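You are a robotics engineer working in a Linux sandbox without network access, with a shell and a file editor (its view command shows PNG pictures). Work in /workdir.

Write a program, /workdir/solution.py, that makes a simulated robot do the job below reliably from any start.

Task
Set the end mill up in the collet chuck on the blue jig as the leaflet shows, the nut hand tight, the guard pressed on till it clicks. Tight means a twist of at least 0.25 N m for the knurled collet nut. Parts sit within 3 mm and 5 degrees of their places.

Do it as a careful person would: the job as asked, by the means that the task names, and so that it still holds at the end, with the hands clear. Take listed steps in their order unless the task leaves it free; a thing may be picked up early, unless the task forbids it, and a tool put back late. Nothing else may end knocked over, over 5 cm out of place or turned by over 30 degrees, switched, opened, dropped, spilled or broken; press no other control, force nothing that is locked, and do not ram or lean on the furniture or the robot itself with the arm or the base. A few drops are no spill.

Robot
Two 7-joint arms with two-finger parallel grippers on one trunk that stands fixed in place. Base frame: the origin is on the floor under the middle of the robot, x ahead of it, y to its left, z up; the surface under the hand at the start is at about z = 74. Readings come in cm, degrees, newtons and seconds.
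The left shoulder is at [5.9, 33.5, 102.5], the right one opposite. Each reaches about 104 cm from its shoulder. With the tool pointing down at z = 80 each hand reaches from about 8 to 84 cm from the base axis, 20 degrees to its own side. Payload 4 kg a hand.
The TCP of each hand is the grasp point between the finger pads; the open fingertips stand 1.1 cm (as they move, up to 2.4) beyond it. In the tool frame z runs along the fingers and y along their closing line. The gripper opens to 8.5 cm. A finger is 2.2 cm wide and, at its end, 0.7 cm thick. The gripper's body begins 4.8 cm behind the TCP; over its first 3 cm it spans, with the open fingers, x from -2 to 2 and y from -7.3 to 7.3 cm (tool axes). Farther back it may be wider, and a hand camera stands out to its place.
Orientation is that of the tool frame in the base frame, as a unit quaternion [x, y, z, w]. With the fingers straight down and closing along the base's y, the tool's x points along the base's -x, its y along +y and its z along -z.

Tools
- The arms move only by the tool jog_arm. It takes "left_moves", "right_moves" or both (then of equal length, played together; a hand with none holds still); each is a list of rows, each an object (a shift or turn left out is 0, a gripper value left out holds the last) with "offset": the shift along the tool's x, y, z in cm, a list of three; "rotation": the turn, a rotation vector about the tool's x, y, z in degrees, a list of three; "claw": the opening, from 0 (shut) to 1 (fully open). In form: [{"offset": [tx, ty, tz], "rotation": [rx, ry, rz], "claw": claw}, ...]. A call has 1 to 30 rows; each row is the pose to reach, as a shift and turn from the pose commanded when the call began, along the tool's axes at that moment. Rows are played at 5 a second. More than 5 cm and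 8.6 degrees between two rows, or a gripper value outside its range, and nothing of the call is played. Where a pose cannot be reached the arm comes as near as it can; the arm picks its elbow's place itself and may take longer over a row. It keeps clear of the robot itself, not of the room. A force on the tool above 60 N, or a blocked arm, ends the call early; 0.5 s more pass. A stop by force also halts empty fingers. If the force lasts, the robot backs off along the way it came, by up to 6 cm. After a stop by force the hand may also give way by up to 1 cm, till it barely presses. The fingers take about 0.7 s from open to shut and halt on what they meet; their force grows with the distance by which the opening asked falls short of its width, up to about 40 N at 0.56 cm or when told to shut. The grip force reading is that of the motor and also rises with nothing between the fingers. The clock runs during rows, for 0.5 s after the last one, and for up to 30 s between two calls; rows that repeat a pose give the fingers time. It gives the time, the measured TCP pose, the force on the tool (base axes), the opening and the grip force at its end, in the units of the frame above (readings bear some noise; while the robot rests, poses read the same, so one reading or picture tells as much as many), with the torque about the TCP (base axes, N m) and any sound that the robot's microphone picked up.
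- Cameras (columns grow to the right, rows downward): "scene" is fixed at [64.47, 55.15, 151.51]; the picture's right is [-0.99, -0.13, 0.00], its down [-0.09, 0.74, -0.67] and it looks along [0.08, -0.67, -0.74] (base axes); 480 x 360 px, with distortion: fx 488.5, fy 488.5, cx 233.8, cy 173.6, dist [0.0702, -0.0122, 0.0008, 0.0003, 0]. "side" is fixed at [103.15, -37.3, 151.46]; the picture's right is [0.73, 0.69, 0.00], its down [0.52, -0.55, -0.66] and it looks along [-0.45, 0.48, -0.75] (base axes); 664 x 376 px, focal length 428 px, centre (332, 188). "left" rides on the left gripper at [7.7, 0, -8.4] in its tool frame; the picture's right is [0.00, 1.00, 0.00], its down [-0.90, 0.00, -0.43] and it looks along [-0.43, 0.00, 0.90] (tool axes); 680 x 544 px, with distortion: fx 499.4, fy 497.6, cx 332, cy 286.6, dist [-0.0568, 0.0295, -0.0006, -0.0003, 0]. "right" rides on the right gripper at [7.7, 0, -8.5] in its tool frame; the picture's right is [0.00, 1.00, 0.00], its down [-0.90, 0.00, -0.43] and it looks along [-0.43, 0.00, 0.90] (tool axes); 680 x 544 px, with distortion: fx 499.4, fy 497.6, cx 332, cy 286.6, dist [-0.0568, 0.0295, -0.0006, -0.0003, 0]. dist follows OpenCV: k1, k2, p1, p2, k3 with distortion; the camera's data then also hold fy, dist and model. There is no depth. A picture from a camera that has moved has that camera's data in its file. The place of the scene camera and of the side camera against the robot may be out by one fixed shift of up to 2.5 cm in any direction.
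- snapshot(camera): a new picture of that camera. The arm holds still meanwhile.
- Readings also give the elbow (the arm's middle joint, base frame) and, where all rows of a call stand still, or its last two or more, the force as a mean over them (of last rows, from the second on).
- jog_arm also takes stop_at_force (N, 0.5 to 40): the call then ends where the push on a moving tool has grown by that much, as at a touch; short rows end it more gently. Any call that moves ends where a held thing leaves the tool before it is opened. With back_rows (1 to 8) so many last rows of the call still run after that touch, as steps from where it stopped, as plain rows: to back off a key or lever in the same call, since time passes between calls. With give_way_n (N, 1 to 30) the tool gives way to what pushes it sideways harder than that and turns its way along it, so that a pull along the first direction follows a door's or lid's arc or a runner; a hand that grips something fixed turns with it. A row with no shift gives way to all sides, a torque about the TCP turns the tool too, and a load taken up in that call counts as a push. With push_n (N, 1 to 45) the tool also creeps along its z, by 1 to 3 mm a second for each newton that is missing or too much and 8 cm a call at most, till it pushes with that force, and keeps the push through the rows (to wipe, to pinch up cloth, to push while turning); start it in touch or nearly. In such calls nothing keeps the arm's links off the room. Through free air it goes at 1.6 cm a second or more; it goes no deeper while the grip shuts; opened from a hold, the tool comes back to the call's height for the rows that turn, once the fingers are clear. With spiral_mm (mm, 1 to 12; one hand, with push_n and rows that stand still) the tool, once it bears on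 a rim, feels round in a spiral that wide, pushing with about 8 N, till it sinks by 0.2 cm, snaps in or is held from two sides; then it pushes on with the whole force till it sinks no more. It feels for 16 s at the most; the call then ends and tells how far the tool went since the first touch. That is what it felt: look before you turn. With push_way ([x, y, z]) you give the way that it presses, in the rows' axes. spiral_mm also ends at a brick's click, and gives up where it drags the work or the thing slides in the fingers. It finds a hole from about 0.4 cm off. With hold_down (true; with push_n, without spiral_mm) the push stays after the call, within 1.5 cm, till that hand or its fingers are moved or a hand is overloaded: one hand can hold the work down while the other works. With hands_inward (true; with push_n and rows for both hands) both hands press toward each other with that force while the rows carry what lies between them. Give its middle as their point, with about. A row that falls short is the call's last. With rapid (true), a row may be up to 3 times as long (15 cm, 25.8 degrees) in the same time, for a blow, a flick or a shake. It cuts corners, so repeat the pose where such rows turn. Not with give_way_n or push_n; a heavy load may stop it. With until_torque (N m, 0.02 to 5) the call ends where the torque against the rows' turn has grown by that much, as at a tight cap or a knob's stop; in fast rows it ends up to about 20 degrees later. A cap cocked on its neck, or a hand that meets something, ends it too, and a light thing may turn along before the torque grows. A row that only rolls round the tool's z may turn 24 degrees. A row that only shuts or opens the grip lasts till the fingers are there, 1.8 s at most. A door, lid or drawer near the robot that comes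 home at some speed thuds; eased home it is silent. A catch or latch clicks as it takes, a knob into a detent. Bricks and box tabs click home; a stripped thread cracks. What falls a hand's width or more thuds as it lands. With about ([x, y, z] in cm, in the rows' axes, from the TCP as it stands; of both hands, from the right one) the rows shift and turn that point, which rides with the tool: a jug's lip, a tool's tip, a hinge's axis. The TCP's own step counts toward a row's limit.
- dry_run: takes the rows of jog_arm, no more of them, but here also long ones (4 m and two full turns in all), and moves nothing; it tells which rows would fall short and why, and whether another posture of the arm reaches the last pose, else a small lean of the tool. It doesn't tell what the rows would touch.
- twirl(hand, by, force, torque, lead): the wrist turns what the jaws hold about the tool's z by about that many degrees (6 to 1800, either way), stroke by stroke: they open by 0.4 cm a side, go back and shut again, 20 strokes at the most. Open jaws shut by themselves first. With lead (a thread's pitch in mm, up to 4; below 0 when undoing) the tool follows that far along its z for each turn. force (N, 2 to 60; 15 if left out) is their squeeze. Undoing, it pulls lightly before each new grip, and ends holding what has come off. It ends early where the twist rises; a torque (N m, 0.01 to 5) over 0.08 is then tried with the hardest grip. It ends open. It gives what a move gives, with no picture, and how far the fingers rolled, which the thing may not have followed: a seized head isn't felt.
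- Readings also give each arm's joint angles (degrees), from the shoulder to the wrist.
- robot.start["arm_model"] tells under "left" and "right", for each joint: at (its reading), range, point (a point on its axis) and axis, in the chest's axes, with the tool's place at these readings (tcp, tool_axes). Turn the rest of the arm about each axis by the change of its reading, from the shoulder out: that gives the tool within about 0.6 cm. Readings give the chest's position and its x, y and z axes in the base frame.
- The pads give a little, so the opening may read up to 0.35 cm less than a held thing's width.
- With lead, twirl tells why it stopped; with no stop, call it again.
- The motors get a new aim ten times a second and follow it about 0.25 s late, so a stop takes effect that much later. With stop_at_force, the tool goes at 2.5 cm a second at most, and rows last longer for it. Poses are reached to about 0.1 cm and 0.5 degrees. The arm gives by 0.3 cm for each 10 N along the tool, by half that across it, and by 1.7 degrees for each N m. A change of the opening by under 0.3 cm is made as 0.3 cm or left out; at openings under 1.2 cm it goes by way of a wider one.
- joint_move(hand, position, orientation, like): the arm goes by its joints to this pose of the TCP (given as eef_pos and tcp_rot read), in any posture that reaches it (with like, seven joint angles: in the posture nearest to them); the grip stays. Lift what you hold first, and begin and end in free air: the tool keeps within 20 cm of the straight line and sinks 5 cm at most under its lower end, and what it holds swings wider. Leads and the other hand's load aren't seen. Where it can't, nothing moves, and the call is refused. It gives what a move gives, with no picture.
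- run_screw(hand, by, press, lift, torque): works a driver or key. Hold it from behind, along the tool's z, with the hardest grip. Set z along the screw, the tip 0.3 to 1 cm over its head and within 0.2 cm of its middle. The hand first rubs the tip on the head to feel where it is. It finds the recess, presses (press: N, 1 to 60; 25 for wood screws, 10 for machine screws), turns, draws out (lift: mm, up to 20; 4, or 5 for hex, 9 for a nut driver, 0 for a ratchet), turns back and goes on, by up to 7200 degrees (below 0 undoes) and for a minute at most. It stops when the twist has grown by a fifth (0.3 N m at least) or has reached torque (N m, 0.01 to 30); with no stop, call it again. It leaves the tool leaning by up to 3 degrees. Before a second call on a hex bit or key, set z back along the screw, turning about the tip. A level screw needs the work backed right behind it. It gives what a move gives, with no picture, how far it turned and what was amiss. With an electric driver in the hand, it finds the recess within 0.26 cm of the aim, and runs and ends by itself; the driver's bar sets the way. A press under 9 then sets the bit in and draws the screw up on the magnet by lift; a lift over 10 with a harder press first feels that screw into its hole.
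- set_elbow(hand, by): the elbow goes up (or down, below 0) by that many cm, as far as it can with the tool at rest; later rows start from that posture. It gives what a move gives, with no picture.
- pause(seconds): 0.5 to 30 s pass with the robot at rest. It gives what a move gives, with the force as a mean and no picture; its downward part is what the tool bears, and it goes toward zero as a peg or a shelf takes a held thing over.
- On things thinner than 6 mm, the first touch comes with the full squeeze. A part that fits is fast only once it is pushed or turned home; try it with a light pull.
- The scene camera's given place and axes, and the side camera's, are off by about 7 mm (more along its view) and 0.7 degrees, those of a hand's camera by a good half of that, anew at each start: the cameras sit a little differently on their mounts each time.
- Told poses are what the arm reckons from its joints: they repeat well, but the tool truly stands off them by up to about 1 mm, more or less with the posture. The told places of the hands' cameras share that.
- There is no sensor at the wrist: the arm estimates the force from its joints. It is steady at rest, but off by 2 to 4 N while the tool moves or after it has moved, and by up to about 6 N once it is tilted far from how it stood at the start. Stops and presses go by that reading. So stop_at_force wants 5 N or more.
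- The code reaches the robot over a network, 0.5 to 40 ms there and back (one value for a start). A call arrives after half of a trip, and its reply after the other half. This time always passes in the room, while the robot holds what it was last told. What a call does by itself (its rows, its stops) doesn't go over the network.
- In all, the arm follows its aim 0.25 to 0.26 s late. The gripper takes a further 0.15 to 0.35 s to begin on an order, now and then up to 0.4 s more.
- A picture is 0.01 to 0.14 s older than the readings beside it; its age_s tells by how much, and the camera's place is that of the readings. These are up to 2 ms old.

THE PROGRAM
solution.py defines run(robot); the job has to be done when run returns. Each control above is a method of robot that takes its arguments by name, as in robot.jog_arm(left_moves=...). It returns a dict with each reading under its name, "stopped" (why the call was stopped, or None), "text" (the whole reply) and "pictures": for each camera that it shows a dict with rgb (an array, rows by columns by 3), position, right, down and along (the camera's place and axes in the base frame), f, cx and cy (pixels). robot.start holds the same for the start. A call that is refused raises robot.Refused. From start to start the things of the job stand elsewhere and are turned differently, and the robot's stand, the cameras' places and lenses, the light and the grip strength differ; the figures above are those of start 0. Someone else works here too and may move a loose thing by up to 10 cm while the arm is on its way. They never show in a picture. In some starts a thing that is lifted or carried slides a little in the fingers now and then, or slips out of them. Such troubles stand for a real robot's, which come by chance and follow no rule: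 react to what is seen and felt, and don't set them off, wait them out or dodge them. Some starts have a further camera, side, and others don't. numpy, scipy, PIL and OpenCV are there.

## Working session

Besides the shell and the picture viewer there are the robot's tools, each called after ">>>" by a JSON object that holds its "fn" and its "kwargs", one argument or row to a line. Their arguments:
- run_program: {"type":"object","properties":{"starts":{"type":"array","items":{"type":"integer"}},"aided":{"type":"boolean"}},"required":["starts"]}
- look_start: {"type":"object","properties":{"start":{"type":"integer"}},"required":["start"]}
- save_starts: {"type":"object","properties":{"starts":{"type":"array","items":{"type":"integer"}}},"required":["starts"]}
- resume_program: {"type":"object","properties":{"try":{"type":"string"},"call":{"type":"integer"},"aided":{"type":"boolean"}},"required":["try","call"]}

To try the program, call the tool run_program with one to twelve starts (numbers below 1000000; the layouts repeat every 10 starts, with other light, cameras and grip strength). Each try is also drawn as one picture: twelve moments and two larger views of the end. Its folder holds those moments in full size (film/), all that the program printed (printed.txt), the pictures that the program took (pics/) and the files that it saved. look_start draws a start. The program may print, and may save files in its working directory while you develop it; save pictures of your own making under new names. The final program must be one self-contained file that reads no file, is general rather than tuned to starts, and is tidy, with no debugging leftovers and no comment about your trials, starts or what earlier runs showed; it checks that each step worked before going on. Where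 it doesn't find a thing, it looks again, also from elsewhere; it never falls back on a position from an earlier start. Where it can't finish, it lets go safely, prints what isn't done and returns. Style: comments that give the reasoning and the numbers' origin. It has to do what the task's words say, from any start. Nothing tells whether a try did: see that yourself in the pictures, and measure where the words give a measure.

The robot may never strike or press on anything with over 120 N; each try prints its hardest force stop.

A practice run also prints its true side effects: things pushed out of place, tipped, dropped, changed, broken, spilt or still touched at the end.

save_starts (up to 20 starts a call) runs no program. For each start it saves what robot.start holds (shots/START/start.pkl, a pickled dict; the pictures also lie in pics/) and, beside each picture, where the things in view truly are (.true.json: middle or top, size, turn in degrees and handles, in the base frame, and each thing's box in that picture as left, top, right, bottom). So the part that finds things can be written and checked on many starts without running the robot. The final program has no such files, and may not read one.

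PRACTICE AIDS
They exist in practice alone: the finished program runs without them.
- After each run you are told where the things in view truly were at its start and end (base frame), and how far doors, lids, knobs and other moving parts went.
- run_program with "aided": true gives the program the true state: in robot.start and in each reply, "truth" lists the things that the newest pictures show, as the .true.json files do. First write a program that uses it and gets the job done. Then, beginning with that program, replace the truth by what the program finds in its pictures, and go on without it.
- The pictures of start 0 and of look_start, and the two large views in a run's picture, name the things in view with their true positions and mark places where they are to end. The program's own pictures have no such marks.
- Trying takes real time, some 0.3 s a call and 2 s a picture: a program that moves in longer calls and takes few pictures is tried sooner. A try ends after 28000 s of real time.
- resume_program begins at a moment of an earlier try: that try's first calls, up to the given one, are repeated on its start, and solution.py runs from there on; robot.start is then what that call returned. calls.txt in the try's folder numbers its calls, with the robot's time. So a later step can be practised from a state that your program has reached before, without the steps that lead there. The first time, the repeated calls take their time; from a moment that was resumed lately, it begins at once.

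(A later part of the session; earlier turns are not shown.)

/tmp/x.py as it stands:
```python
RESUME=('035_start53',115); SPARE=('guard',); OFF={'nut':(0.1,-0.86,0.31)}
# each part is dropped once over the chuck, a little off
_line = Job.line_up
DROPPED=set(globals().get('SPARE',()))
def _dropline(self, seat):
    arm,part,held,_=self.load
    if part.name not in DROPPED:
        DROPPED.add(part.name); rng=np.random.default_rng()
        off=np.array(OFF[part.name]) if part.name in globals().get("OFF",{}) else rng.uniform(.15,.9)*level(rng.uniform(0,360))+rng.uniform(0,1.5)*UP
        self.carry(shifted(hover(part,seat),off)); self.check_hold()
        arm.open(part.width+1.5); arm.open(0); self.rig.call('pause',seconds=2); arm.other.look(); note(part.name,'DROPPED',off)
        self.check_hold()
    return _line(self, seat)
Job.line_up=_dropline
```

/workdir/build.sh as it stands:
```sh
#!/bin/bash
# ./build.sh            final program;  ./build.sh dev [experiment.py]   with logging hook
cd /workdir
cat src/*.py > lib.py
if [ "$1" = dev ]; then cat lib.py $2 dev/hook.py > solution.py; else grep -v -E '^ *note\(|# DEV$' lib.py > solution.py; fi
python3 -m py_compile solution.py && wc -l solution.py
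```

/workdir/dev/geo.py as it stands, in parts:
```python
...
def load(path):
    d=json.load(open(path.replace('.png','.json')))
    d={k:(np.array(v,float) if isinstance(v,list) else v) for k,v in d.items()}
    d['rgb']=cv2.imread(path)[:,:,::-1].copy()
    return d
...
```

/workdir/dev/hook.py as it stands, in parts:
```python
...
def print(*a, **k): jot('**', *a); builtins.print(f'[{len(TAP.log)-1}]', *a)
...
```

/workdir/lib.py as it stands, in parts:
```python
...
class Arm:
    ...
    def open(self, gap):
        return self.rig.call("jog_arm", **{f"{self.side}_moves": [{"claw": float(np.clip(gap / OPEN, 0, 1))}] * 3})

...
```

```bash
cd /workdir && cut -c1-220 runs/038_start53/notes.txt | head -40
```

```text
[2 124s] mill inspected 0.48 @[72.97  1.98 94.01] yaw 179.9 axis [-0.8 -0.2] [ 0.   -0.01  0.04]   T [73.0, 2.0, 89.6] -99.0 0 [85.2, 94.1]
[2 140s] plan 8.96 right 52.81 @[64.87 -8.36 76.92] yaw 52.8 axis [ 0.26  0.34 -0.91] then @[72.72  1.55 90.  ] yaw 59.9 axis [ 0.21  0.37 -0.91]
[5 149s] stand surveyed 0.17 @[59.81 -1.19 74.  ] yaw 1.2 axis [0. 0.]   T [59.3, 9.0, 78.4] -87.0 0 [74.0, 82.8]
[5 150s] nut surveyed 0.89 @[65.13 -7.89 76.73] yaw -0.0 axis [0. 0.]   T [65.1, -7.9, 75.3] -117.0 0 [74.0, 76.6]
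[5 151s] nut measured 0.89 @[65.14 -7.89 76.8 ] yaw -2.8 axis [0. 0.]   T [65.1, -7.9, 75.3] -117.0 0 [74.0, 76.6]
[5 164s] plan 8.94 right 57.19 @[64.86 -8.32 77.08] yaw 57.2 axis [ 0.23  0.36 -0.91] then @[72.72  1.55 90.  ] yaw 59.9 axis [ 0.21  0.37 -0.91]
[11 172s] nut measured 0.87 @[65.12 -7.92 76.75] yaw 2.8 axis [0. 0.]   T [65.1, -7.9, 75.3] -117.0 0 [74.0, 76.6]
[14 175s] nut gap 4.17   T [65.1, -7.9, 75.3] -117.0 0 [74.0, 76.6]
[21 183s] nut DROPPED [ 0.1  -0.86  0.31]   T [73.0, 1.7, 92.8] -125.0 51 [89.8, 95.8]
[21 183s] nut slipped @[72.8   0.68 99.05] yaw 59.8 axis [ 0.21  0.37 -0.91]   T [73.0, 1.7, 92.8] -125.0 51 [89.8, 95.8]
[21 183s] 
** To put the nut in place: the nut slipped out of the fingers.
[27 199s] nut inspected 0.71 @[73.09  0.61 93.59] yaw -179.2 axis [ 0.07 -0.77  0.63] [ 0.11 -1.38  3.87]   T [73.0, 1.7, 92.8] -125.0 51 [89.8, 95.8]
[27 208s] plan 8.77 left -64.14 @[72.77  1.87 94.05] yaw -82.6 axis [ 0.21 -0.43 -0.88] then @[72.77  3.16 89.02] yaw -80.1 axis [ 0.17 -0.96 -0.21]
[31 223s] stand surveyed 0.79 @[59.35  8.99 74.04] yaw 3.3 axis [-0. -0.]   T [59.3, 9.0, 78.4] -87.0 0 [74.0, 82.8]
[31 223s] block surveyed 0.91 @[ 74.41 -20.6   73.96] yaw 80.6 axis [0. 0.]   T [74.6, -20.7, 75.3] -99.0 0 [74.0, 76.6]
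[31 223s] nut measured 0.79 @[73.08  0.64 93.54] yaw -178.9 axis [ 0.07 -0.77  0.63]   T [73.0, 1.7, 92.8] -125.0 51 [89.8, 95.8]
[31 232s] plan 8.80 left -63.84 @[72.75  1.89 94.  ] yaw -82.3 axis [ 0.21 -0.43 -0.88] then @[72.77  3.16 89.02] yaw -80.1 axis [ 0.17 -0.96 -0.21]
[34 239s] nut measured 0.77 @[73.07  0.64 93.54] yaw -179.0 axis [ 0.07 -0.77  0.63]   T [73.0, 1.7, 92.8] -125.0 51 [89.8, 95.8]
[37 242s] nut gap 4.13   T [73.1, 1.7, 92.8] -125.0 50 [89.8, 95.8]
[46 250s] nut held 0.64 @[72.96  2.08 98.74] yaw 173.2 axis [-0.1  1.6] [72.97  2.01 96.14] expected [72.99  1.94 95.93]   T [73.1, 2.1, 97.4] -118.0 0 [96.1, 98.7]
[51 258s] nut lowered @[72.86  1.98 89.93] yaw 172.9 axis [-0.2  0.1] to go [-0.11 -0.01  0.31] [-1.9 -1.1  1.5]   T [73.0, 2.0, 88.6] -119.0 0 [87.2, 89.9]
[59 270s] nut inspected 0.82 @[72.95  2.   89.86] yaw 179.9 axis [-0.5  0.1] [-0.02  0.01  0.14]   T [73.0, 2.0, 88.5] -119.0 0 [87.2, 89.8]
[69 287s] stroke 90.12 False -15.12 -0.02 4.09 21.40 [-0.4  1.7  1.2]
[74 296s] stroke 179.94 False -14.82 0.04 4.03 22.00 [-2.3  0.3  1.1]
[79 308s] stroke 270.11 False -15.18 0.01 4.03 21.40 [-2.6 -0.3  0.1]
[84 320s] stroke 360.29 False -15.18 -0.23 4.09 21.60 [-2.4  0.2  0. ]
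[89 330s] stroke 450.56 False -15.27 -0.15 4.09 22.50 [-0.3  0.1  1.2]
[94 339s] stroke 540.68 False -15.12 0.09 4.03 21.40 [-2.4 -0.9  1.8]
[99 348s] stroke 631.48 False -15.80 -0.12 4.03 21.50 [-2.5  0.1 -1.2]
[104 358s] stroke 721.39 False -14.91 -0.05 4.03 22.10 [-2.5 -1.  -0.3]
[109 369s] stroke 811.04 False -14.65 0.07 4.03 21.90 [ 3.8 -0.5  1.5]
[114 380s] stroke 900.36 False -14.32 0.20 4.03 22.40 [ 0.1 -1.5  0.9]
[119 391s] stroke 990.63 False -15.26 0.02 4.09 22.20 [ 1.4 -1.  -0.7]
[124 402s] stroke 1080.89 False -15.26 -0.20 4.03 21.90 [ 0.3 -2.1  1.9]
   >> 129 ['stopped in row 5 (right hand): the torque grew by the amount asked']
[129 409s] stroke 1101.13 True 54.76 -0.08 4.13 21.70 [-1.5  0.4 -0.1]
[133 418s] stroke 1190.74 False -14.61 0.13 4.17 21.60 [0.4 0.3 0.8]
   >> 138 ['stopped in row 6 (right hand): the torque grew by the amount asked']
[138 424s] stroke 1217.08 True 48.66 -0.28 4.17 21.40 [-0.3  1.   2.3]
```

```bash
cd /workdir && cat > dev/cn.py <<'E'
# log index -> calls.txt number
import pickle,sys
L=pickle.load(open(sys.argv[1]+'/log.pkl','rb')); i=int(sys.argv[2])
print(i, L[i][0], '->', i-sum('refused' in e[2] for e in L[:i+1]))
E
python3 dev/cn.py runs/036_start62 759; grep -n "^\[7[2-9][0-9]\|^\*\*" runs/036_start62/notes.txt | cut -c1-200 | tail -40; wc -l runs/036_start62/calls.txt
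```

```text
759 snapshot -> 759
436:[746 3190s] block surveyed 0.93 @[ 72.61 -17.44  74.  ] yaw 90.6 axis [-0. -0.]   T [72.6, -17.7, 75.3] -89.0 0 [74.0, 76.6]
437:[749 3213s] guard candidate 0.48 [ 75.92 -14.14  74.82] [0. 1. 0.]   T [75.9, -14.6, 74.9] 1.0 90 [73.6, 76.2]
438:[749 3213s] guard candidate 0.40 [ 72.87 -24.53  77.63] [-0.09  0.99  0.1 ]   T [75.9, -14.6, 74.9] 1.0 90 [73.6, 76.2]
439:[749 3213s] guard candidate 0.36 [ 76.   -15.41  77.38] [ 0.    1.   -0.02]   T [75.9, -14.6, 74.9] 1.0 90 [73.6, 76.2]
440:[752 3232s] stand surveyed 0.47 @[72.52  1.2  74.  ] yaw -0.0 axis [-0. -0.]   T [61.8, 11.6, 78.4] -113.0 0 [74.0, 82.8]
441:[752 3232s] block surveyed 0.93 @[ 72.55 -17.49  73.93] yaw 90.6 axis [-0. -0.]   T [72.6, -17.7, 75.3] -89.0 0 [74.0, 76.6]
442:[759 3263s] guard candidate 0.49 [ 75.94 -14.24  74.74] [-0.01  1.    0.05]   T [75.9, -14.6, 74.9] 1.0 90 [73.6, 76.2]
443:[759 3263s] guard candidate 0.22 [ 75.88 -16.9   77.46] [-0.07  0.78  0.62]   T [75.9, -14.6, 74.9] 1.0 90 [73.6, 76.2]
444:[759 3263s] guard candidate 0.19 [ 76.24 -14.43  76.46] [ 0.18  0.96 -0.2 ]   T [75.9, -14.6, 74.9] 1.0 90 [73.6, 76.2]
445:[759 3263s] guard found 0.49 @[ 75.99 -16.08  74.64] yaw -100.6 axis [ 0.03 -1.   -0.05] [ 75.93 -14.29  74.74] False   T [75.9, -14.6, 74.9] 1.0 90 [73.6, 76.2]
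446:[759 3445s] 
447:** To put the guard in place: there is no room to take the guard.
448:[762 3467s] stand surveyed 0.56 @[72.55  1.06 73.99] yaw -0.0 axis [0. 0.]   T [61.8, 11.6, 78.4] -113.0 0 [74.0, 82.8]
449:[762 3467s] block surveyed 0.93 @[ 72.58 -17.51  73.92] yaw 90.5 axis [-0. -0.]   T [72.6, -17.7, 75.3] -89.0 0 [74.0, 76.6]
450:[765 3489s] guard candidate 0.44 [ 72.63 -23.9   77.08] [ 0.01 -0.58  0.81]   T [75.9, -14.6, 74.9] 1.0 90 [73.6, 76.2]
451:[765 3489s] guard candidate 0.41 [ 73.18 -11.46  77.21] [-1.    0.03 -0.03]   T [75.9, -14.6, 74.9] 1.0 90 [73.6, 76.2]
452:[765 3489s] guard candidate 0.39 [ 75.91 -14.28  74.79] [-0.02  1.    0.08]   T [75.9, -14.6, 74.9] 1.0 90 [73.6, 76.2]
453:[768 3501s] block surveyed 0.93 @[ 72.58 -17.47  73.98] yaw 90.5 axis [ 0. -0.]   T [72.6, -17.7, 75.3] -89.0 0 [74.0, 76.6]
454:[775 3530s] guard candidate 0.33 [ 72.5  -23.54  78.35] [-0.  0.  1.]   T [75.9, -14.6, 74.9] 1.0 90 [73.6, 76.2]
455:[775 3530s] guard candidate 0.32 [ 72.61 -23.53  76.71] [-0.02 -0.    1.  ]   T [75.9, -14.6, 74.9] 1.0 90 [73.6, 76.2]
456:[775 3530s] guard candidate 0.18 [ 72.17 -25.03  77.74] [-0.85  0.01  0.52]   T [75.9, -14.6, 74.9] 1.0 90 [73.6, 76.2]
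457:[778 3545s] block surveyed 0.93 @[ 72.54 -17.52  73.91] yaw 90.5 axis [ 0. -0.]   T [72.6, -17.7, 75.3] -89.0 0 [74.0, 76.6]
458:[785 3565s] guard candidate 0.27 [ 72.32 -11.66  78.3 ] [-0. -0.  1.]   T [75.9, -14.6, 74.9] 1.0 90 [73.6, 76.2]
459:[788 3576s] block surveyed 0.93 @[ 72.56 -17.49  73.91] yaw 90.5 axis [-0. -0.]   T [72.6, -17.7, 75.3] -89.0 0 [74.0, 76.6]
460:[795 3602s] guard candidate 0.45 [ 75.89 -14.26  74.81] [-0.01  1.    0.  ]   T [75.9, -14.6, 74.9] 1.0 90 [73.6, 76.2]
461:[795 3602s] guard candidate 0.14 [ 76.31 -14.24  76.46] [ 0.02  1.   -0.02]   T [75.9, -14.6, 74.9] 1.0 90 [73.6, 76.2]
462:[795 3602s] guard candidate 0.10 [ 76.1  -15.71  75.79] [-0. -0. -1.]   T [75.9, -14.6, 74.9] 1.0 90 [73.6, 76.2]
463:[798 3621s] stand surveyed 0.55 @[73.52  1.06 74.  ] yaw -0.1 axis [0. 0.]   T [61.8, 11.6, 78.4] -113.0 0 [74.0, 82.8]
464:[798 3621s] block surveyed 0.93 @[ 72.58 -17.55  73.93] yaw 90.5 axis [ 0. -0.]   T [72.6, -17.7, 75.3] -89.0 0 [74.0, 76.6]
475:** To put the guard in place: there is no room to take the guard.
536:** To put the guard in place: there is no room to take the guard.
548:** To put the guard in place: there is no room to take the guard.
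560:** To put the guard in place: there is no room to take the guard.
573:** To put the guard in place: there is no room to take the guard.
590:** To put the guard in place: there is no room to take the guard.
639:** To put the guard in place: there is no room to take the guard.
714:** To put the guard in place: there is no room to take the guard.
781:** To put the guard in place: there is no room to take the guard.
865:** To put the guard in place: there is no room to take the guard.
946:** Not done: put the guard in place, press the guard on.
1617 runs/036_start62/calls.txt
```

```bash
cd /workdir && echo "RESUME=('036_start62',759)" > /tmp/x.py; ./build.sh dev /tmp/x.py
```

```text
1743 solution.py
```

>>> {"fn": "resume_program", "kwargs": {
  "try": "036_start62",
  "call": 759,
  "aided": true
}}

```text
start 62: the program ran to its end; ended at 2713 s after 115 calls; force stops 0; side effects: chuck mill was dropped, not set down; chuck holder was dropped, not set down; picture: runs/039_start62/film.png
truly, at the start (base frame, cm): taper holder middle [61.9, 11.6, 81.8], turned -78.0 degrees; collet middle [73.5, -10.9, 77.3], turned -96.0 degrees; long end mill middle [72.9, -16.9, 78.8], turned -96.0 degrees; knurled collet nut middle [65.1, -18.5, 75.3], turned -63.0 degrees; tip guard middle [72.4, -22.9, 77.2], turned -96.0 degrees; holder stand middle [61.9, 11.6, 78.4], turned -113.0 degrees
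truly, at the end (base frame, cm): taper holder middle [73.0, 2.0, 81.8], turned -89.0 degrees; collet middle [72.9, 2.0, 87.1], turned 31.0 degrees; long end mill middle [72.9, 2.0, 89.6], turned 163.0 degrees; knurled collet nut middle [73.0, 2.0, 88.1], turned -41.0 degrees; tip guard middle [72.9, 2.0, 92.7], turned 51.0 degrees; holder stand middle [61.8, 11.6, 78.4], turned -113.0 degrees; collet block middle [72.5, -17.7, 75.3], turned -89.0 degrees
[55] To put the guard in place: the guard slipped out of the fingers.
[115] Done.
```

```bash
cd /workdir && cut -c1-220 runs/039_start62/notes.txt | grep -v surveyed | head -60
```

```text
[6 1065s] guard candidate 0.48 [ 75.91 -14.29  74.86] [-0.  1.  0.]   T [75.9, -14.6, 74.9] 1.0 90 [73.6, 76.2]
[6 1065s] guard candidate 0.46 [ 72.64 -23.56  76.89] [-0.25 -0.65  0.72]   T [75.9, -14.6, 74.9] 1.0 90 [73.6, 76.2]
[6 1065s] guard candidate 0.31 [ 72.97 -23.03  78.39] [-0. -0.  1.]   T [75.9, -14.6, 74.9] 1.0 90 [73.6, 76.2]
[16 1097s] guard candidate 0.49 [ 75.93 -14.21  74.82] [-0.01  1.    0.  ]   T [75.9, -14.6, 74.9] 1.0 90 [73.6, 76.2]
[16 1097s] guard candidate 0.18 [ 75.97 -14.33  76.56] [-0.12  0.99 -0.1 ]   T [75.9, -14.6, 74.9] 1.0 90 [73.6, 76.2]
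[16 1097s] guard candidate 0.15 [ 76.19 -15.61  75.78] [ 0. -0. -1.]   T [75.9, -14.6, 74.9] 1.0 90 [73.6, 76.2]
[16 1097s] guard found 0.49 @[ 75.97 -16.14  74.78] yaw -89.3 axis [ 0.02 -1.   -0.  ] [ 75.94 -14.34  74.78] False   T [75.9, -14.6, 74.9] 1.0 90 [73.6, 76.2]
[16 1103s] guard nudge @[ 76.71 -18.1   76.78] yaw 15.0 axis [ 0.25  0.07 -0.97] @[76.71 -9.6  76.78] yaw 15.0 axis [ 0.25  0.07 -0.97]   T [75.9, -14.6, 74.9] 1.0 90 [73.6, 76.2]
[30 1141s] guard candidate 0.65 [75.34 -6.56 74.9 ] [-0.19  0.98  0.  ]   T [75.4, -6.8, 74.9] 12.0 90 [73.8, 75.9]
[30 1141s] guard candidate 0.42 [ 72.23 -24.51  76.77] [-0.27 -0.8   0.54]   T [75.4, -6.8, 74.9] 12.0 90 [73.8, 75.9]
[30 1141s] guard candidate 0.31 [86.08  1.53 74.9 ] [-0.46  0.89  0.  ]   T [75.4, -6.8, 74.9] 12.0 90 [73.8, 75.9]
[40 1175s] guard candidate 0.55 [75.41 -6.66 74.72] [-0.19  0.98  0.  ]   T [75.4, -6.8, 74.9] 12.0 90 [73.8, 75.9]
[40 1175s] guard candidate 0.23 [76.99 -5.53 74.89] [-0.24  0.97  0.  ]   T [75.4, -6.8, 74.9] 12.0 90 [73.8, 75.9]
[40 1175s] guard candidate 0.18 [72.29 -8.08 76.75] [ 1.    0.01 -0.02]   T [75.4, -6.8, 74.9] 12.0 90 [73.8, 75.9]
[40 1176s] guard found 0.55 @[75.01 -4.67 74.71] yaw 98.2 axis [-0.2   0.98  0.  ] [75.37 -6.43 74.71] False   T [75.4, -6.8, 74.9] 12.0 90 [73.8, 75.9]
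[40 1178s] plan 40.87 right 81.10 @[75.27 -7.07 76.97] yaw -73.8 axis [ 0.07  0.45 -0.89] then @[ 57.17 -16.61  77.17] yaw -90.0 axis [ 0.    0.42 -0.91]
[46 1189s] guard measured 0.64 @[74.96 -4.71 74.7 ] yaw 99.3 axis [-0.2   0.98  0.  ]   T [75.4, -6.8, 74.9] 12.0 90 [73.8, 75.9]
[46 1191s] plan 42.60 right 81.28 @[75.23 -7.12 76.97] yaw -73.7 axis [ 0.07  0.45 -0.89] then @[ 57.17 -16.61  77.17] yaw -90.0 axis [ 0.    0.42 -0.91]
[49 1196s] guard measured 0.62 @[74.95 -4.61 74.86] yaw 100.9 axis [-0.2   0.98  0.  ]   T [75.4, -6.8, 74.9] 12.0 90 [73.8, 75.9]
[52 1198s] guard gap 1.76   T [75.6, -6.8, 74.9] 12.0 90 [73.8, 76.0]
   >> 55 ['heard: thud', 'stopped in row 5 (right hand): the held thing left the tool']
[55 1203s] guard slipped @[ 62.42 -13.95  93.91] yaw -85.0 axis [ 0.02  0.43 -0.9 ]   T [62.2, -2.6, 76.6] 122.0 132 [74.6, 78.7]
[55 1203s] 
** To put the guard in place: the guard slipped out of the fingers.
[62 1225s] guard candidate 0.71 [62.15 -0.83 74.91] [-0.07  1.    0.  ]   T [62.1, -1.1, 74.9] -176.0 90 [73.7, 76.1]
[62 1225s] guard candidate 0.47 [ 72.5  -23.85  77.06] [-0.27 -0.49  0.83]   T [62.1, -1.1, 74.9] -176.0 90 [73.7, 76.1]
[62 1225s] guard candidate 0.38 [62.24 -2.37 75.81] [ 0.  0. -1.]   T [62.1, -1.1, 74.9] -176.0 90 [73.7, 76.1]
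[72 1248s] guard candidate 0.63 [62.11 -0.96 74.87] [-0.08  1.    0.  ]   T [62.1, -1.1, 74.9] -176.0 90 [73.7, 76.1]
[72 1248s] guard candidate 0.22 [62.15 -2.13 75.78] [ 0.  0. -1.]   T [62.1, -1.1, 74.9] -176.0 90 [73.7, 76.1]
[72 1248s] guard candidate 0.19 [60.37 -1.35 74.99] [-0.09  1.   -0.  ]   T [62.1, -1.1, 74.9] -176.0 90 [73.7, 76.1]
[72 1249s] guard found 0.63 @[62.24 -2.75 74.88] yaw -85.9 axis [ 0.07 -1.   -0.  ] [62.1  -0.96 74.88] False   T [62.1, -1.1, 74.9] -176.0 90 [73.7, 76.1]
[72 1258s] plan 12.10 right 94.17 @[62.25 -2.91 76.71] yaw -85.8 axis [-0.03  0.42 -0.91] then @[72.37  0.36 94.67] yaw 69.8 axis [ 0.31  0.85 -0.42]
[76 1270s] guard measured 0.76 @[62.14 -2.77 74.86] yaw -87.4 axis [ 0.07 -1.   -0.  ]   T [62.1, -1.1, 74.9] -176.0 90 [73.7, 76.1]
[76 1279s] plan 12.31 right 94.12 @[62.15 -2.93 76.71] yaw -85.9 axis [-0.03  0.42 -0.91] then @[72.36  0.33 94.67] yaw 69.8 axis [ 0.31  0.85 -0.42]
[79 1286s] guard measured 0.81 @[62.19 -2.65 74.89] yaw -86.3 axis [ 0.07 -1.   -0.  ]   T [62.1, -1.1, 74.9] -176.0 90 [73.7, 76.1]
[82 1288s] guard gap 1.76   T [62.1, -1.1, 74.9] -173.0 89 [73.7, 76.1]
   >> REFUSED joint_move it found no way there; nothing moved
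[90 1307s] guard held 0.77 @[73.11  2.05 99.82] yaw -110.5 axis [-1.  -1.1] [73.18  2.12 96.22] expected [73.19  2.18 96.1 ]   T [73.1, 1.9, 97.9] 50.0 1 [96.1, 99.7]
[93 1313s] guard lowered @[73.02  2.07 94.74] yaw -110.0 axis [-0.3 -0.1] to go [ 0.02 -0.01  0.32] [1.9 0.6 4.3]   T [73.0, 1.9, 92.8] 50.0 1 [91.0, 94.6]
[100 1323s] guard inspected 0.78 @[72.9   1.92 94.71] yaw 179.8 axis [-1.  -1.1] [-0.09 -0.15  0.2 ]   T [72.9, 2.0, 92.8] 51.0 0 [91.0, 94.6]
   >> 106 ['heard: snap']
[106 1331s] guard pressed [ 0.14  0.04 -0.19] [-2.6 -1.2 15.2]   T [73.1, 2.0, 92.7] 51.0 1 [90.9, 94.5]
[113 1338s] guard inspected 0.77 @[72.91  1.93 94.58] yaw 179.8 axis [-0.8 -1. ] [-0.09 -0.15  0.07]   T [72.9, 2.0, 92.7] 51.0 0 [90.9, 94.5]
** Done.
```

```bash
cd /workdir; cat src/10_head.py src/20_shapes.py src/30_things.py
```

```text
"""Sets an end mill up in the collet chuck on the blue jig.

Lengths are in cm, angles in degrees, forces in N; poses are 4 x 4 matrices.
"""
import contextlib
import copy
import functools
import itertools
import re
from collections import Counter, namedtuple

import cv2
import numpy as np
from scipy.ndimage import map_coordinates
from scipy.spatial.transform import Rotation

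UP = np.array([0.0, 0.0, 1.0])
TABLE = 74.0                    # height of the table top, as the task gives it
TABLE_FRONT = 48.5              # x of its near edge


class Trouble(Exception):
    """A step did not work out; the message says how."""


# --------------------------------------------------------------------------- poses

def frame(place=(0, 0, 0), axes=np.eye(3)):
    pose = np.eye(4)
    pose[:3, :3], pose[:3, 3] = axes, place
    return pose


def rotation(vector):
    return Rotation.from_rotvec(vector, degrees=True).as_matrix()


def turn_of(axes):
    """The rotation vector of a rotation matrix."""
    return Rotation.from_matrix(axes).as_rotvec(degrees=True)


def unit(vector):
    return vector / (np.linalg.norm(vector, axis=-1, keepdims=True) + 1e-12)


def apply(pose, points):
    return np.asarray(points, float) @ pose[:3, :3].T + pose[:3, 3]


def inverse(pose):
    return frame(-pose[:3, :3].T @ pose[:3, 3], pose[:3, :3].T)


def shifted(pose, by):
    return frame(pose[:3, 3] + by, pose[:3, :3])


def turned(pose, vector, pivot):
    """The pose, turned by a rotation vector about a point (both in the base frame)."""
    turn = rotation(vector)
    return frame(pivot + turn @ (pose[:3, 3] - pivot), turn @ pose[:3, :3])


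def between(first, last, share):
    """The pose that far along the straight way from one pose to another."""
    turn = turn_of(last[:3, :3] @ first[:3, :3].T)
    return frame(first[:3, 3] + share * (last[:3, 3] - first[:3, 3]),
                 rotation(share * turn) @ first[:3, :3])


def apart(first, last):
    """Distance and angle between two poses."""
    step = inverse(first) @ last
    return np.linalg.norm(step[:3, 3]), np.linalg.norm(turn_of(step[:3, :3]))


def swing_to(start, goal):
    """The shortest rotation vector that takes one direction into another."""
    normal = np.cross(start, goal)
    return unit(normal) * np.degrees(np.arctan2(np.linalg.norm(normal), np.dot(start, goal)))


def level(heading):
    return np.array([np.cos(np.radians(heading)), np.sin(np.radians(heading)), 0.0])


def heading_of(vector):
    return np.degrees(np.arctan2(vector[1], vector[0]))


def wrap(angle, period=360):
    return (angle + period / 2) % period - period / 2


def tool_axes(heading, tilt, under=False):
    """Fingers leaning by tilt from straight down toward heading, closing line level, camera on top or under."""
    z = np.sin(np.radians(tilt)) * level(heading) - np.cos(np.radians(tilt)) * UP
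    y = level(heading + (90 if under else -90))
    return np.column_stack([np.cross(y, z), y, z])


def steps(reach, step):
    """Even steps from -reach to reach, through zero."""
    return step * np.arange(-round(reach / step), round(reach / step) + 1)


def grid(*spans):
    """All sums of steps along some directions; a span is (direction, reach, step)."""
    shifts = np.zeros((1, 3))
    for direction, reach, step in spans:
        shifts = (shifts[:, None] + np.outer(steps(reach, step), direction)).reshape(-1, 3)
    return shifts


# --------------------------------------------------------------------------- shapes

class Box:
    def __init__(self, low, high):
        low, high = np.minimum(low, high), np.maximum(low, high)
        self.middle, self.half = (low + high) / 2, (high - low) / 2
        self.radius = np.linalg.norm(self.half)

    def distance(self, points):
        """Signed distance from the surface, negative inside."""
        beyond = np.abs(points - self.middle) - self.half
        return np.linalg.norm(np.maximum(beyond, 0), axis=-1) + np.minimum(beyond.max(-1), 0)

    def skin(self, spacing):
        """Points all over the surface."""
        lines = [np.linspace(-h, h, int(np.ceil(2 * h / spacing)) + 1) for h in self.half]
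        points = np.stack(np.meshgrid(*lines), -1).reshape(-1, 3) + self.middle
        return points[self.distance(points) > -1e-6]


class Turned:
    """A body of revolution about z. The outside and the bore are lists of (z, radius), z rising."""

    def __init__(self, outside, bore=((0, -9),)):
        self.outside, self.bore = np.array(outside, float).T, np.array(bore, float).T
        self.low, self.high = self.outside[0, [0, -1]]
        self.middle = UP * (self.low + self.high) / 2
        self.radius = np.hypot((self.high - self.low) / 2, self.outside[1].max())

    def distance(self, points):
        r, z = np.hypot(points[..., 0], points[..., 1]), points[..., 2]
        across = np.maximum(r - np.interp(z, *self.outside), np.interp(z, *self.bore) - r)
        along = np.maximum(self.low - z, z - self.high)
        return np.hypot(np.maximum(across, 0), np.maximum(along, 0)) + np.minimum(np.maximum(across, along), 0)

    def skin(self, spacing):
        heights = np.linspace(self.low, self.high, int(np.ceil((self.high - self.low) / spacing)) + 1)
        return np.vstack([circle(z, np.interp(z, *self.outside), spacing)[0] for z in heights])


class Slotted(Turned):
    """The holder: its flange has a slot on either side along x, 1.61 wide and down to 1.63 from the axis."""

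    def distance(self, points):
        in_slot = np.minimum(0.805 - abs(points[..., 1]), abs(points[..., 0]) - 1.63)
        return np.maximum(super().distance(points), in_slot)


def circle(z, radius, spacing, middle=(0, 0)):
    """Points on a level circle, and the step from each to the next."""
    count = max(12, int(2 * np.pi * radius / spacing))
    around = np.exp(2j * np.pi * np.arange(count) / count)
    points, onward = complex(*middle) + radius * around, radius * around * 2j * np.pi / count
    return np.c_[points.real, points.imag, np.full(count, z)], np.c_[onward.real, onward.imag, np.zeros(count)]


def line(start, end, spacing):
    start, end = np.array(start, float), np.array(end, float)
    count = max(2, int(np.linalg.norm(end - start) / spacing))
    onward = np.tile((end - start) / count, (count, 1))
    return start + onward * (np.arange(count)[:, None] + 0.5), onward


def rectangle(x, y, z):
    """The four sides of a level rectangle with these half sizes."""
    corners = [(x, y, z), (-x, y, z), (-x, -y, z), (x, -y, z)]
    return list(zip(corners, corners[1:] + corners[:1]))


class Shape:
    """What a thing fills (solids) and the edges that a picture shows of it.

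    rings are (z, radius) or (z, radius, x, y); flanks are (z0, r0, z1, r1), stretches of a round
    side whose outline depends on where it is seen from; lines are pairs of end points.
    """

    def __init__(self, solids, rings=(), flanks=(), lines=(), spacing=0.15):
        self.solids, self.flanks, self.spacing = solids, flanks, spacing
        self.edges = [circle(ring[0], ring[1], spacing, ring[2:] or (0, 0)) for ring in rings]
        self.edges += [line(*ends, spacing) for ends in lines]

    def middle(self):
        return (self.skin.min(0) + self.skin.max(0)) / 2

    def radius(self):
        return np.linalg.norm(self.skin - self.middle, axis=1).max()

    def skin(self):
        """Points all over the surface, closer together on the smaller solids."""
        return np.vstack([solid.skin(min(0.3 + solid.radius / 10, 1.5)) for solid in self.solids])

    def outline(self, eye):
        """Points on the edges as seen from eye (in the shape's frame), and the step along each."""
        edges, away = list(self.edges), np.hypot(eye[0], eye[1])
        for z0, r0, z1, r1 in self.flanks:
            # The line of sight grazes the cone where the cone's radius, carried on to the eye's
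            # height, is the eye's distance from the axis times the cosine of the angle round it.
            cosine = (r0 + (r1 - r0) * (eye[2] - z0) / (z1 - z0)) / max(away, 1e-6)
            for side in (-1, 1) if abs(cosine) < 1 else ():
                outward = level(heading_of(eye) + side * np.degrees(np.arccos(cosine)))
                edges.append(line(r0 * outward + z0 * UP, r1 * outward + z1 * UP, self.spacing))
        points, onward = (np.vstack(column) for column in zip(*edges))
        on_body = np.min([solid.distance(points) for solid in self.solids], 0) < 0.1     # slots cut rings short
        return points[on_body], onward[on_body]


Body = namedtuple("Body", "shape pose")


def hidden(points, eye, bodies):
    """Which of the points the bodies hide from eye."""
    ways = unit(eye - points)
    lengths = np.linalg.norm(eye - points, axis=1) - 2      # a camera's own housing hides nothing
    covered = np.zeros(len(points), bool)
    for shape, pose in bodies:
        starts, local_ways = apply(inverse(pose), points), ways @ pose[:3, :3]
        for solid in shape.solids:
            # Only the stretch of each ray within the solid's bounding ball is sampled.
            nearest = ((solid.middle - starts) * local_ways).sum(1)
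            chord = solid.radius ** 2 - ((solid.middle - starts) ** 2).sum(1) + nearest ** 2
            half = np.sqrt(np.maximum(chord, 0))
            first, last = np.maximum(nearest - half, 0.05), np.minimum(nearest + half, lengths)
            rays = np.flatnonzero((last > first) & ~covered)
            along = first[rays, None] + np.outer((last - first)[rays], np.linspace(0, 1, 28) ** 1.5)
            samples = starts[rays, None] + along[..., None] * local_ways[rays, None]
            covered[rays] = solid.distance(samples).min(1, initial=1) < -0.03
    return covered


def distances(points, bodies):
    """How far each point is from the nearest of the bodies; negative inside one."""
    nearest = np.full(len(points), np.inf)
    for shape, pose in bodies:
        local = apply(inverse(pose), points)
        nearest = np.min([nearest, *(solid.distance(local) for solid in shape.solids)], 0)
    return nearest



# --------------------------------------------------------------------------- the things
# All sizes are measured from pictures. The jig and the racks have their origin in the middle of
# their foot, the parts in the middle of the end that is on top in the chuck.

SCREWS = list(itertools.product((-3.2, 3.2), (-4.8, 4.8)))
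JIG = Shape([Box((-4.47, -5.97, 0), (4.47, 5.97, 1.08)), Turned([(1.1, 3.2), (8.76, 3.2)], [(0, 1.7)]),
             *(Box((-0.7, 1.8 * side, 8.8), (0.7, 3.1 * side, 9.8)) for side in (-1, 1)),       # the keys
             *(Box((x - 0.3, y - 0.3, 1), (x + 0.3, y + 0.3, 1.57)) for x, y in SCREWS)],
            rings=[(8.76, 3.2), (8.76, 1.7)] + [(1.575, 0.2, x, y) for x, y in SCREWS],
            flanks=[(1.5, 3.2, 8.6, 3.2)], lines=rectangle(4.476, 5.972, 1.08))
STAND = Shape([Box((-5, -5, 0), (5, 5, 0.8)), Turned([(0.8, 2.5), (8.8, 2.5)])],
              flanks=[(1, 2.5, 8.7, 2.5)], lines=rectangle(5, 5, 0.8), spacing=0.25)
BLOCK = Shape([Box((-8.5, -2.5, 0), (8.5, 2.5, 2.6))], lines=rectangle(8.5, 2.5, 2.6), spacing=0.25)

SLOTS = [ends for x, y in itertools.product((-1, 1), (-0.805, 0.805)) for ends in (
    [(1.62 * x, y, -3.2), (2.15 * x, y, -3.2)], [(1.62 * x, y, -3.2), (1.62 * x, 0, -3.2)],
    [(1.62 * x, y, -3.2), (1.62 * x, y, -5.18)],
    [(2.15 * x, y, -3.2), (2.15 * x, y, -3.8)], [(2.15 * x, y, -4.6), (2.15 * x, y, -5.18)])]
HOLDER = Shape([Turned([(-3.2, 1.45), (-0.1, 1.5), (0, 1.38)], [(-0.2, 1.02), (0, 1.16)]),      # nose
                Slotted([(-5.18, 2.29), (-3.2, 2.29)]),                                         # flange
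                Turned([(-10.4, 0.86), (-5.18, 1.6)]), Turned([(-12.3, 0.4), (-10.4, 0.4)])],   # taper, stud
               rings=[(0, 1.38), (0, 1.16), (-0.2, 1.02), (-1.6, 1.5), (-3.2, 2.29), (-5.18, 2.29), (-10.4, 0.86)],
               flanks=[(-3.1, 1.45, -0.1, 1.5), (-10.2, 0.885, -5.2, 1.6), (-11.6, 0.4, -10.5, 0.4)],
               lines=SLOTS, spacing=0.1)
COLLET = Shape([Turned([(-3.8, 0.9), (-3.6, 1), (-0.2, 1), (0, 0.9)],                            # both ends are alike
                       [(-3.8, 0.63), (-3.67, 0.52), (-0.13, 0.52), (0, 0.63)])],
               rings=[(0, 0.9), (0, 0.63), (-0.13, 0.52), (-3.67, 0.52), (-3.8, 0.63), (-3.8, 0.9)],
               flanks=[(-3.6, 1, -0.2, 1)], spacing=0.08)
MILL = Shape([Turned([(-8.9, 0.5), (0, 0.5)])], rings=[(0, 0.5), (-8.9, 0.48)],
             flanks=[(-8.8, 0.5, -3.4, 0.5), (-3.4, 0.47, -0.1, 0.47)], spacing=0.08)
NUT = Shape([Turned([(-2.6, 2.07), (-0.4, 2.07), (0, 1.78)], [(-0.4, 1.58), (-0.39, 0.71)])],
            rings=[(0, 1.78), (0, 0.71), (-0.4, 2.07), (-2.6, 2.07), (-2.6, 1.6)],
            flanks=[(-2.5, 2.09, -0.5, 2.09)], spacing=0.12)
GUARD = Shape([Turned([(-3.6, 0.9), (-0.2, 0.9), (0, 0.76)], [(-3.6, 0.72), (-3.4, 0.52), (-0.41, 0.52), (-0.4, -9)])],
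              rings=[(0, 0.76), (-0.2, 0.9), (-3.6, 0.9), (-3.4, 0.52)], flanks=[(-3.5, 0.9, -0.2, 0.9)], spacing=0.08)

# A hand's camera in the tool frame, as told; its axes are its right, its down and the way it looks.
CAMERA = frame((7.69, 0, -8.475), rotation([0, -25.47, 0]) @ rotation([0, 0, 90]))


def finger_reach(gap):
    """How far the fingertips stand beyond the TCP: they ride on links 5.7 long."""
    return np.sqrt(5.73 ** 2 - (gap / 2 - 0.46) ** 2) - 3.21


@functools.lru_cache(maxsize=None)
def hand_shape(gap):
    """A hand at an opening (rounded by the caller), with the edges of its pads that its camera sees."""
    tip, half, lines = finger_reach(gap), gap / 2, []
    solids = [Turned([(-36, 4.7), (-13.5, 4.7), (-13.4, 4.2), (-8.5, 4.2)]),           # wrist and body
              Box((-3.5, -4, -8.5), (3.5, 4, -6.5)),
              Box((6, -2.2, -8.6), (10, 2.2, -12.5)), Box((-7.3, -2.2, -7.8), (0, 2.2, -12))]   # cameras
    for side in (-1, 1):
        face, strip, back = side * half, side * (half + 0.13), side * (half + 0.64)
        solids += [Box((-1.1, face, tip - 0.4), (1.1, back, tip - 3.8)),
                   Box((-0.7, face, tip), (0.7, back, tip - 0.4)),                      # the corners are rounded
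                   Box((-0.7, back, tip - 0.8), (0.7, side * (half + 1.4), tip - 3.8)),
                   Box((-1.5, back, tip - 3.8), (1.5, side * (half + 3.1), tip - 5.8)),
                   Box((-2, side * 0.7, tip - 5.8), (2, side * max(half + 3.1, 6.5), -9))]
        lines += [((1.11, y, tip - 3.7), (1.11, y, tip - 0.6)) for y in (strip, back)]
        lines += [((1.11, strip, tip - 3.8), (1.11, back, tip - 3.8)), ((-0.5, face, tip), (0.5, face, tip)),
                  ((-1.11, face, tip - 2.6), (-1.11, face, tip - 0.6)), ((0.8, face, tip + 0.05), (0.8, back, tip + 0.05))]
    return Shape(solids, lines=lines, spacing=0.1)
```

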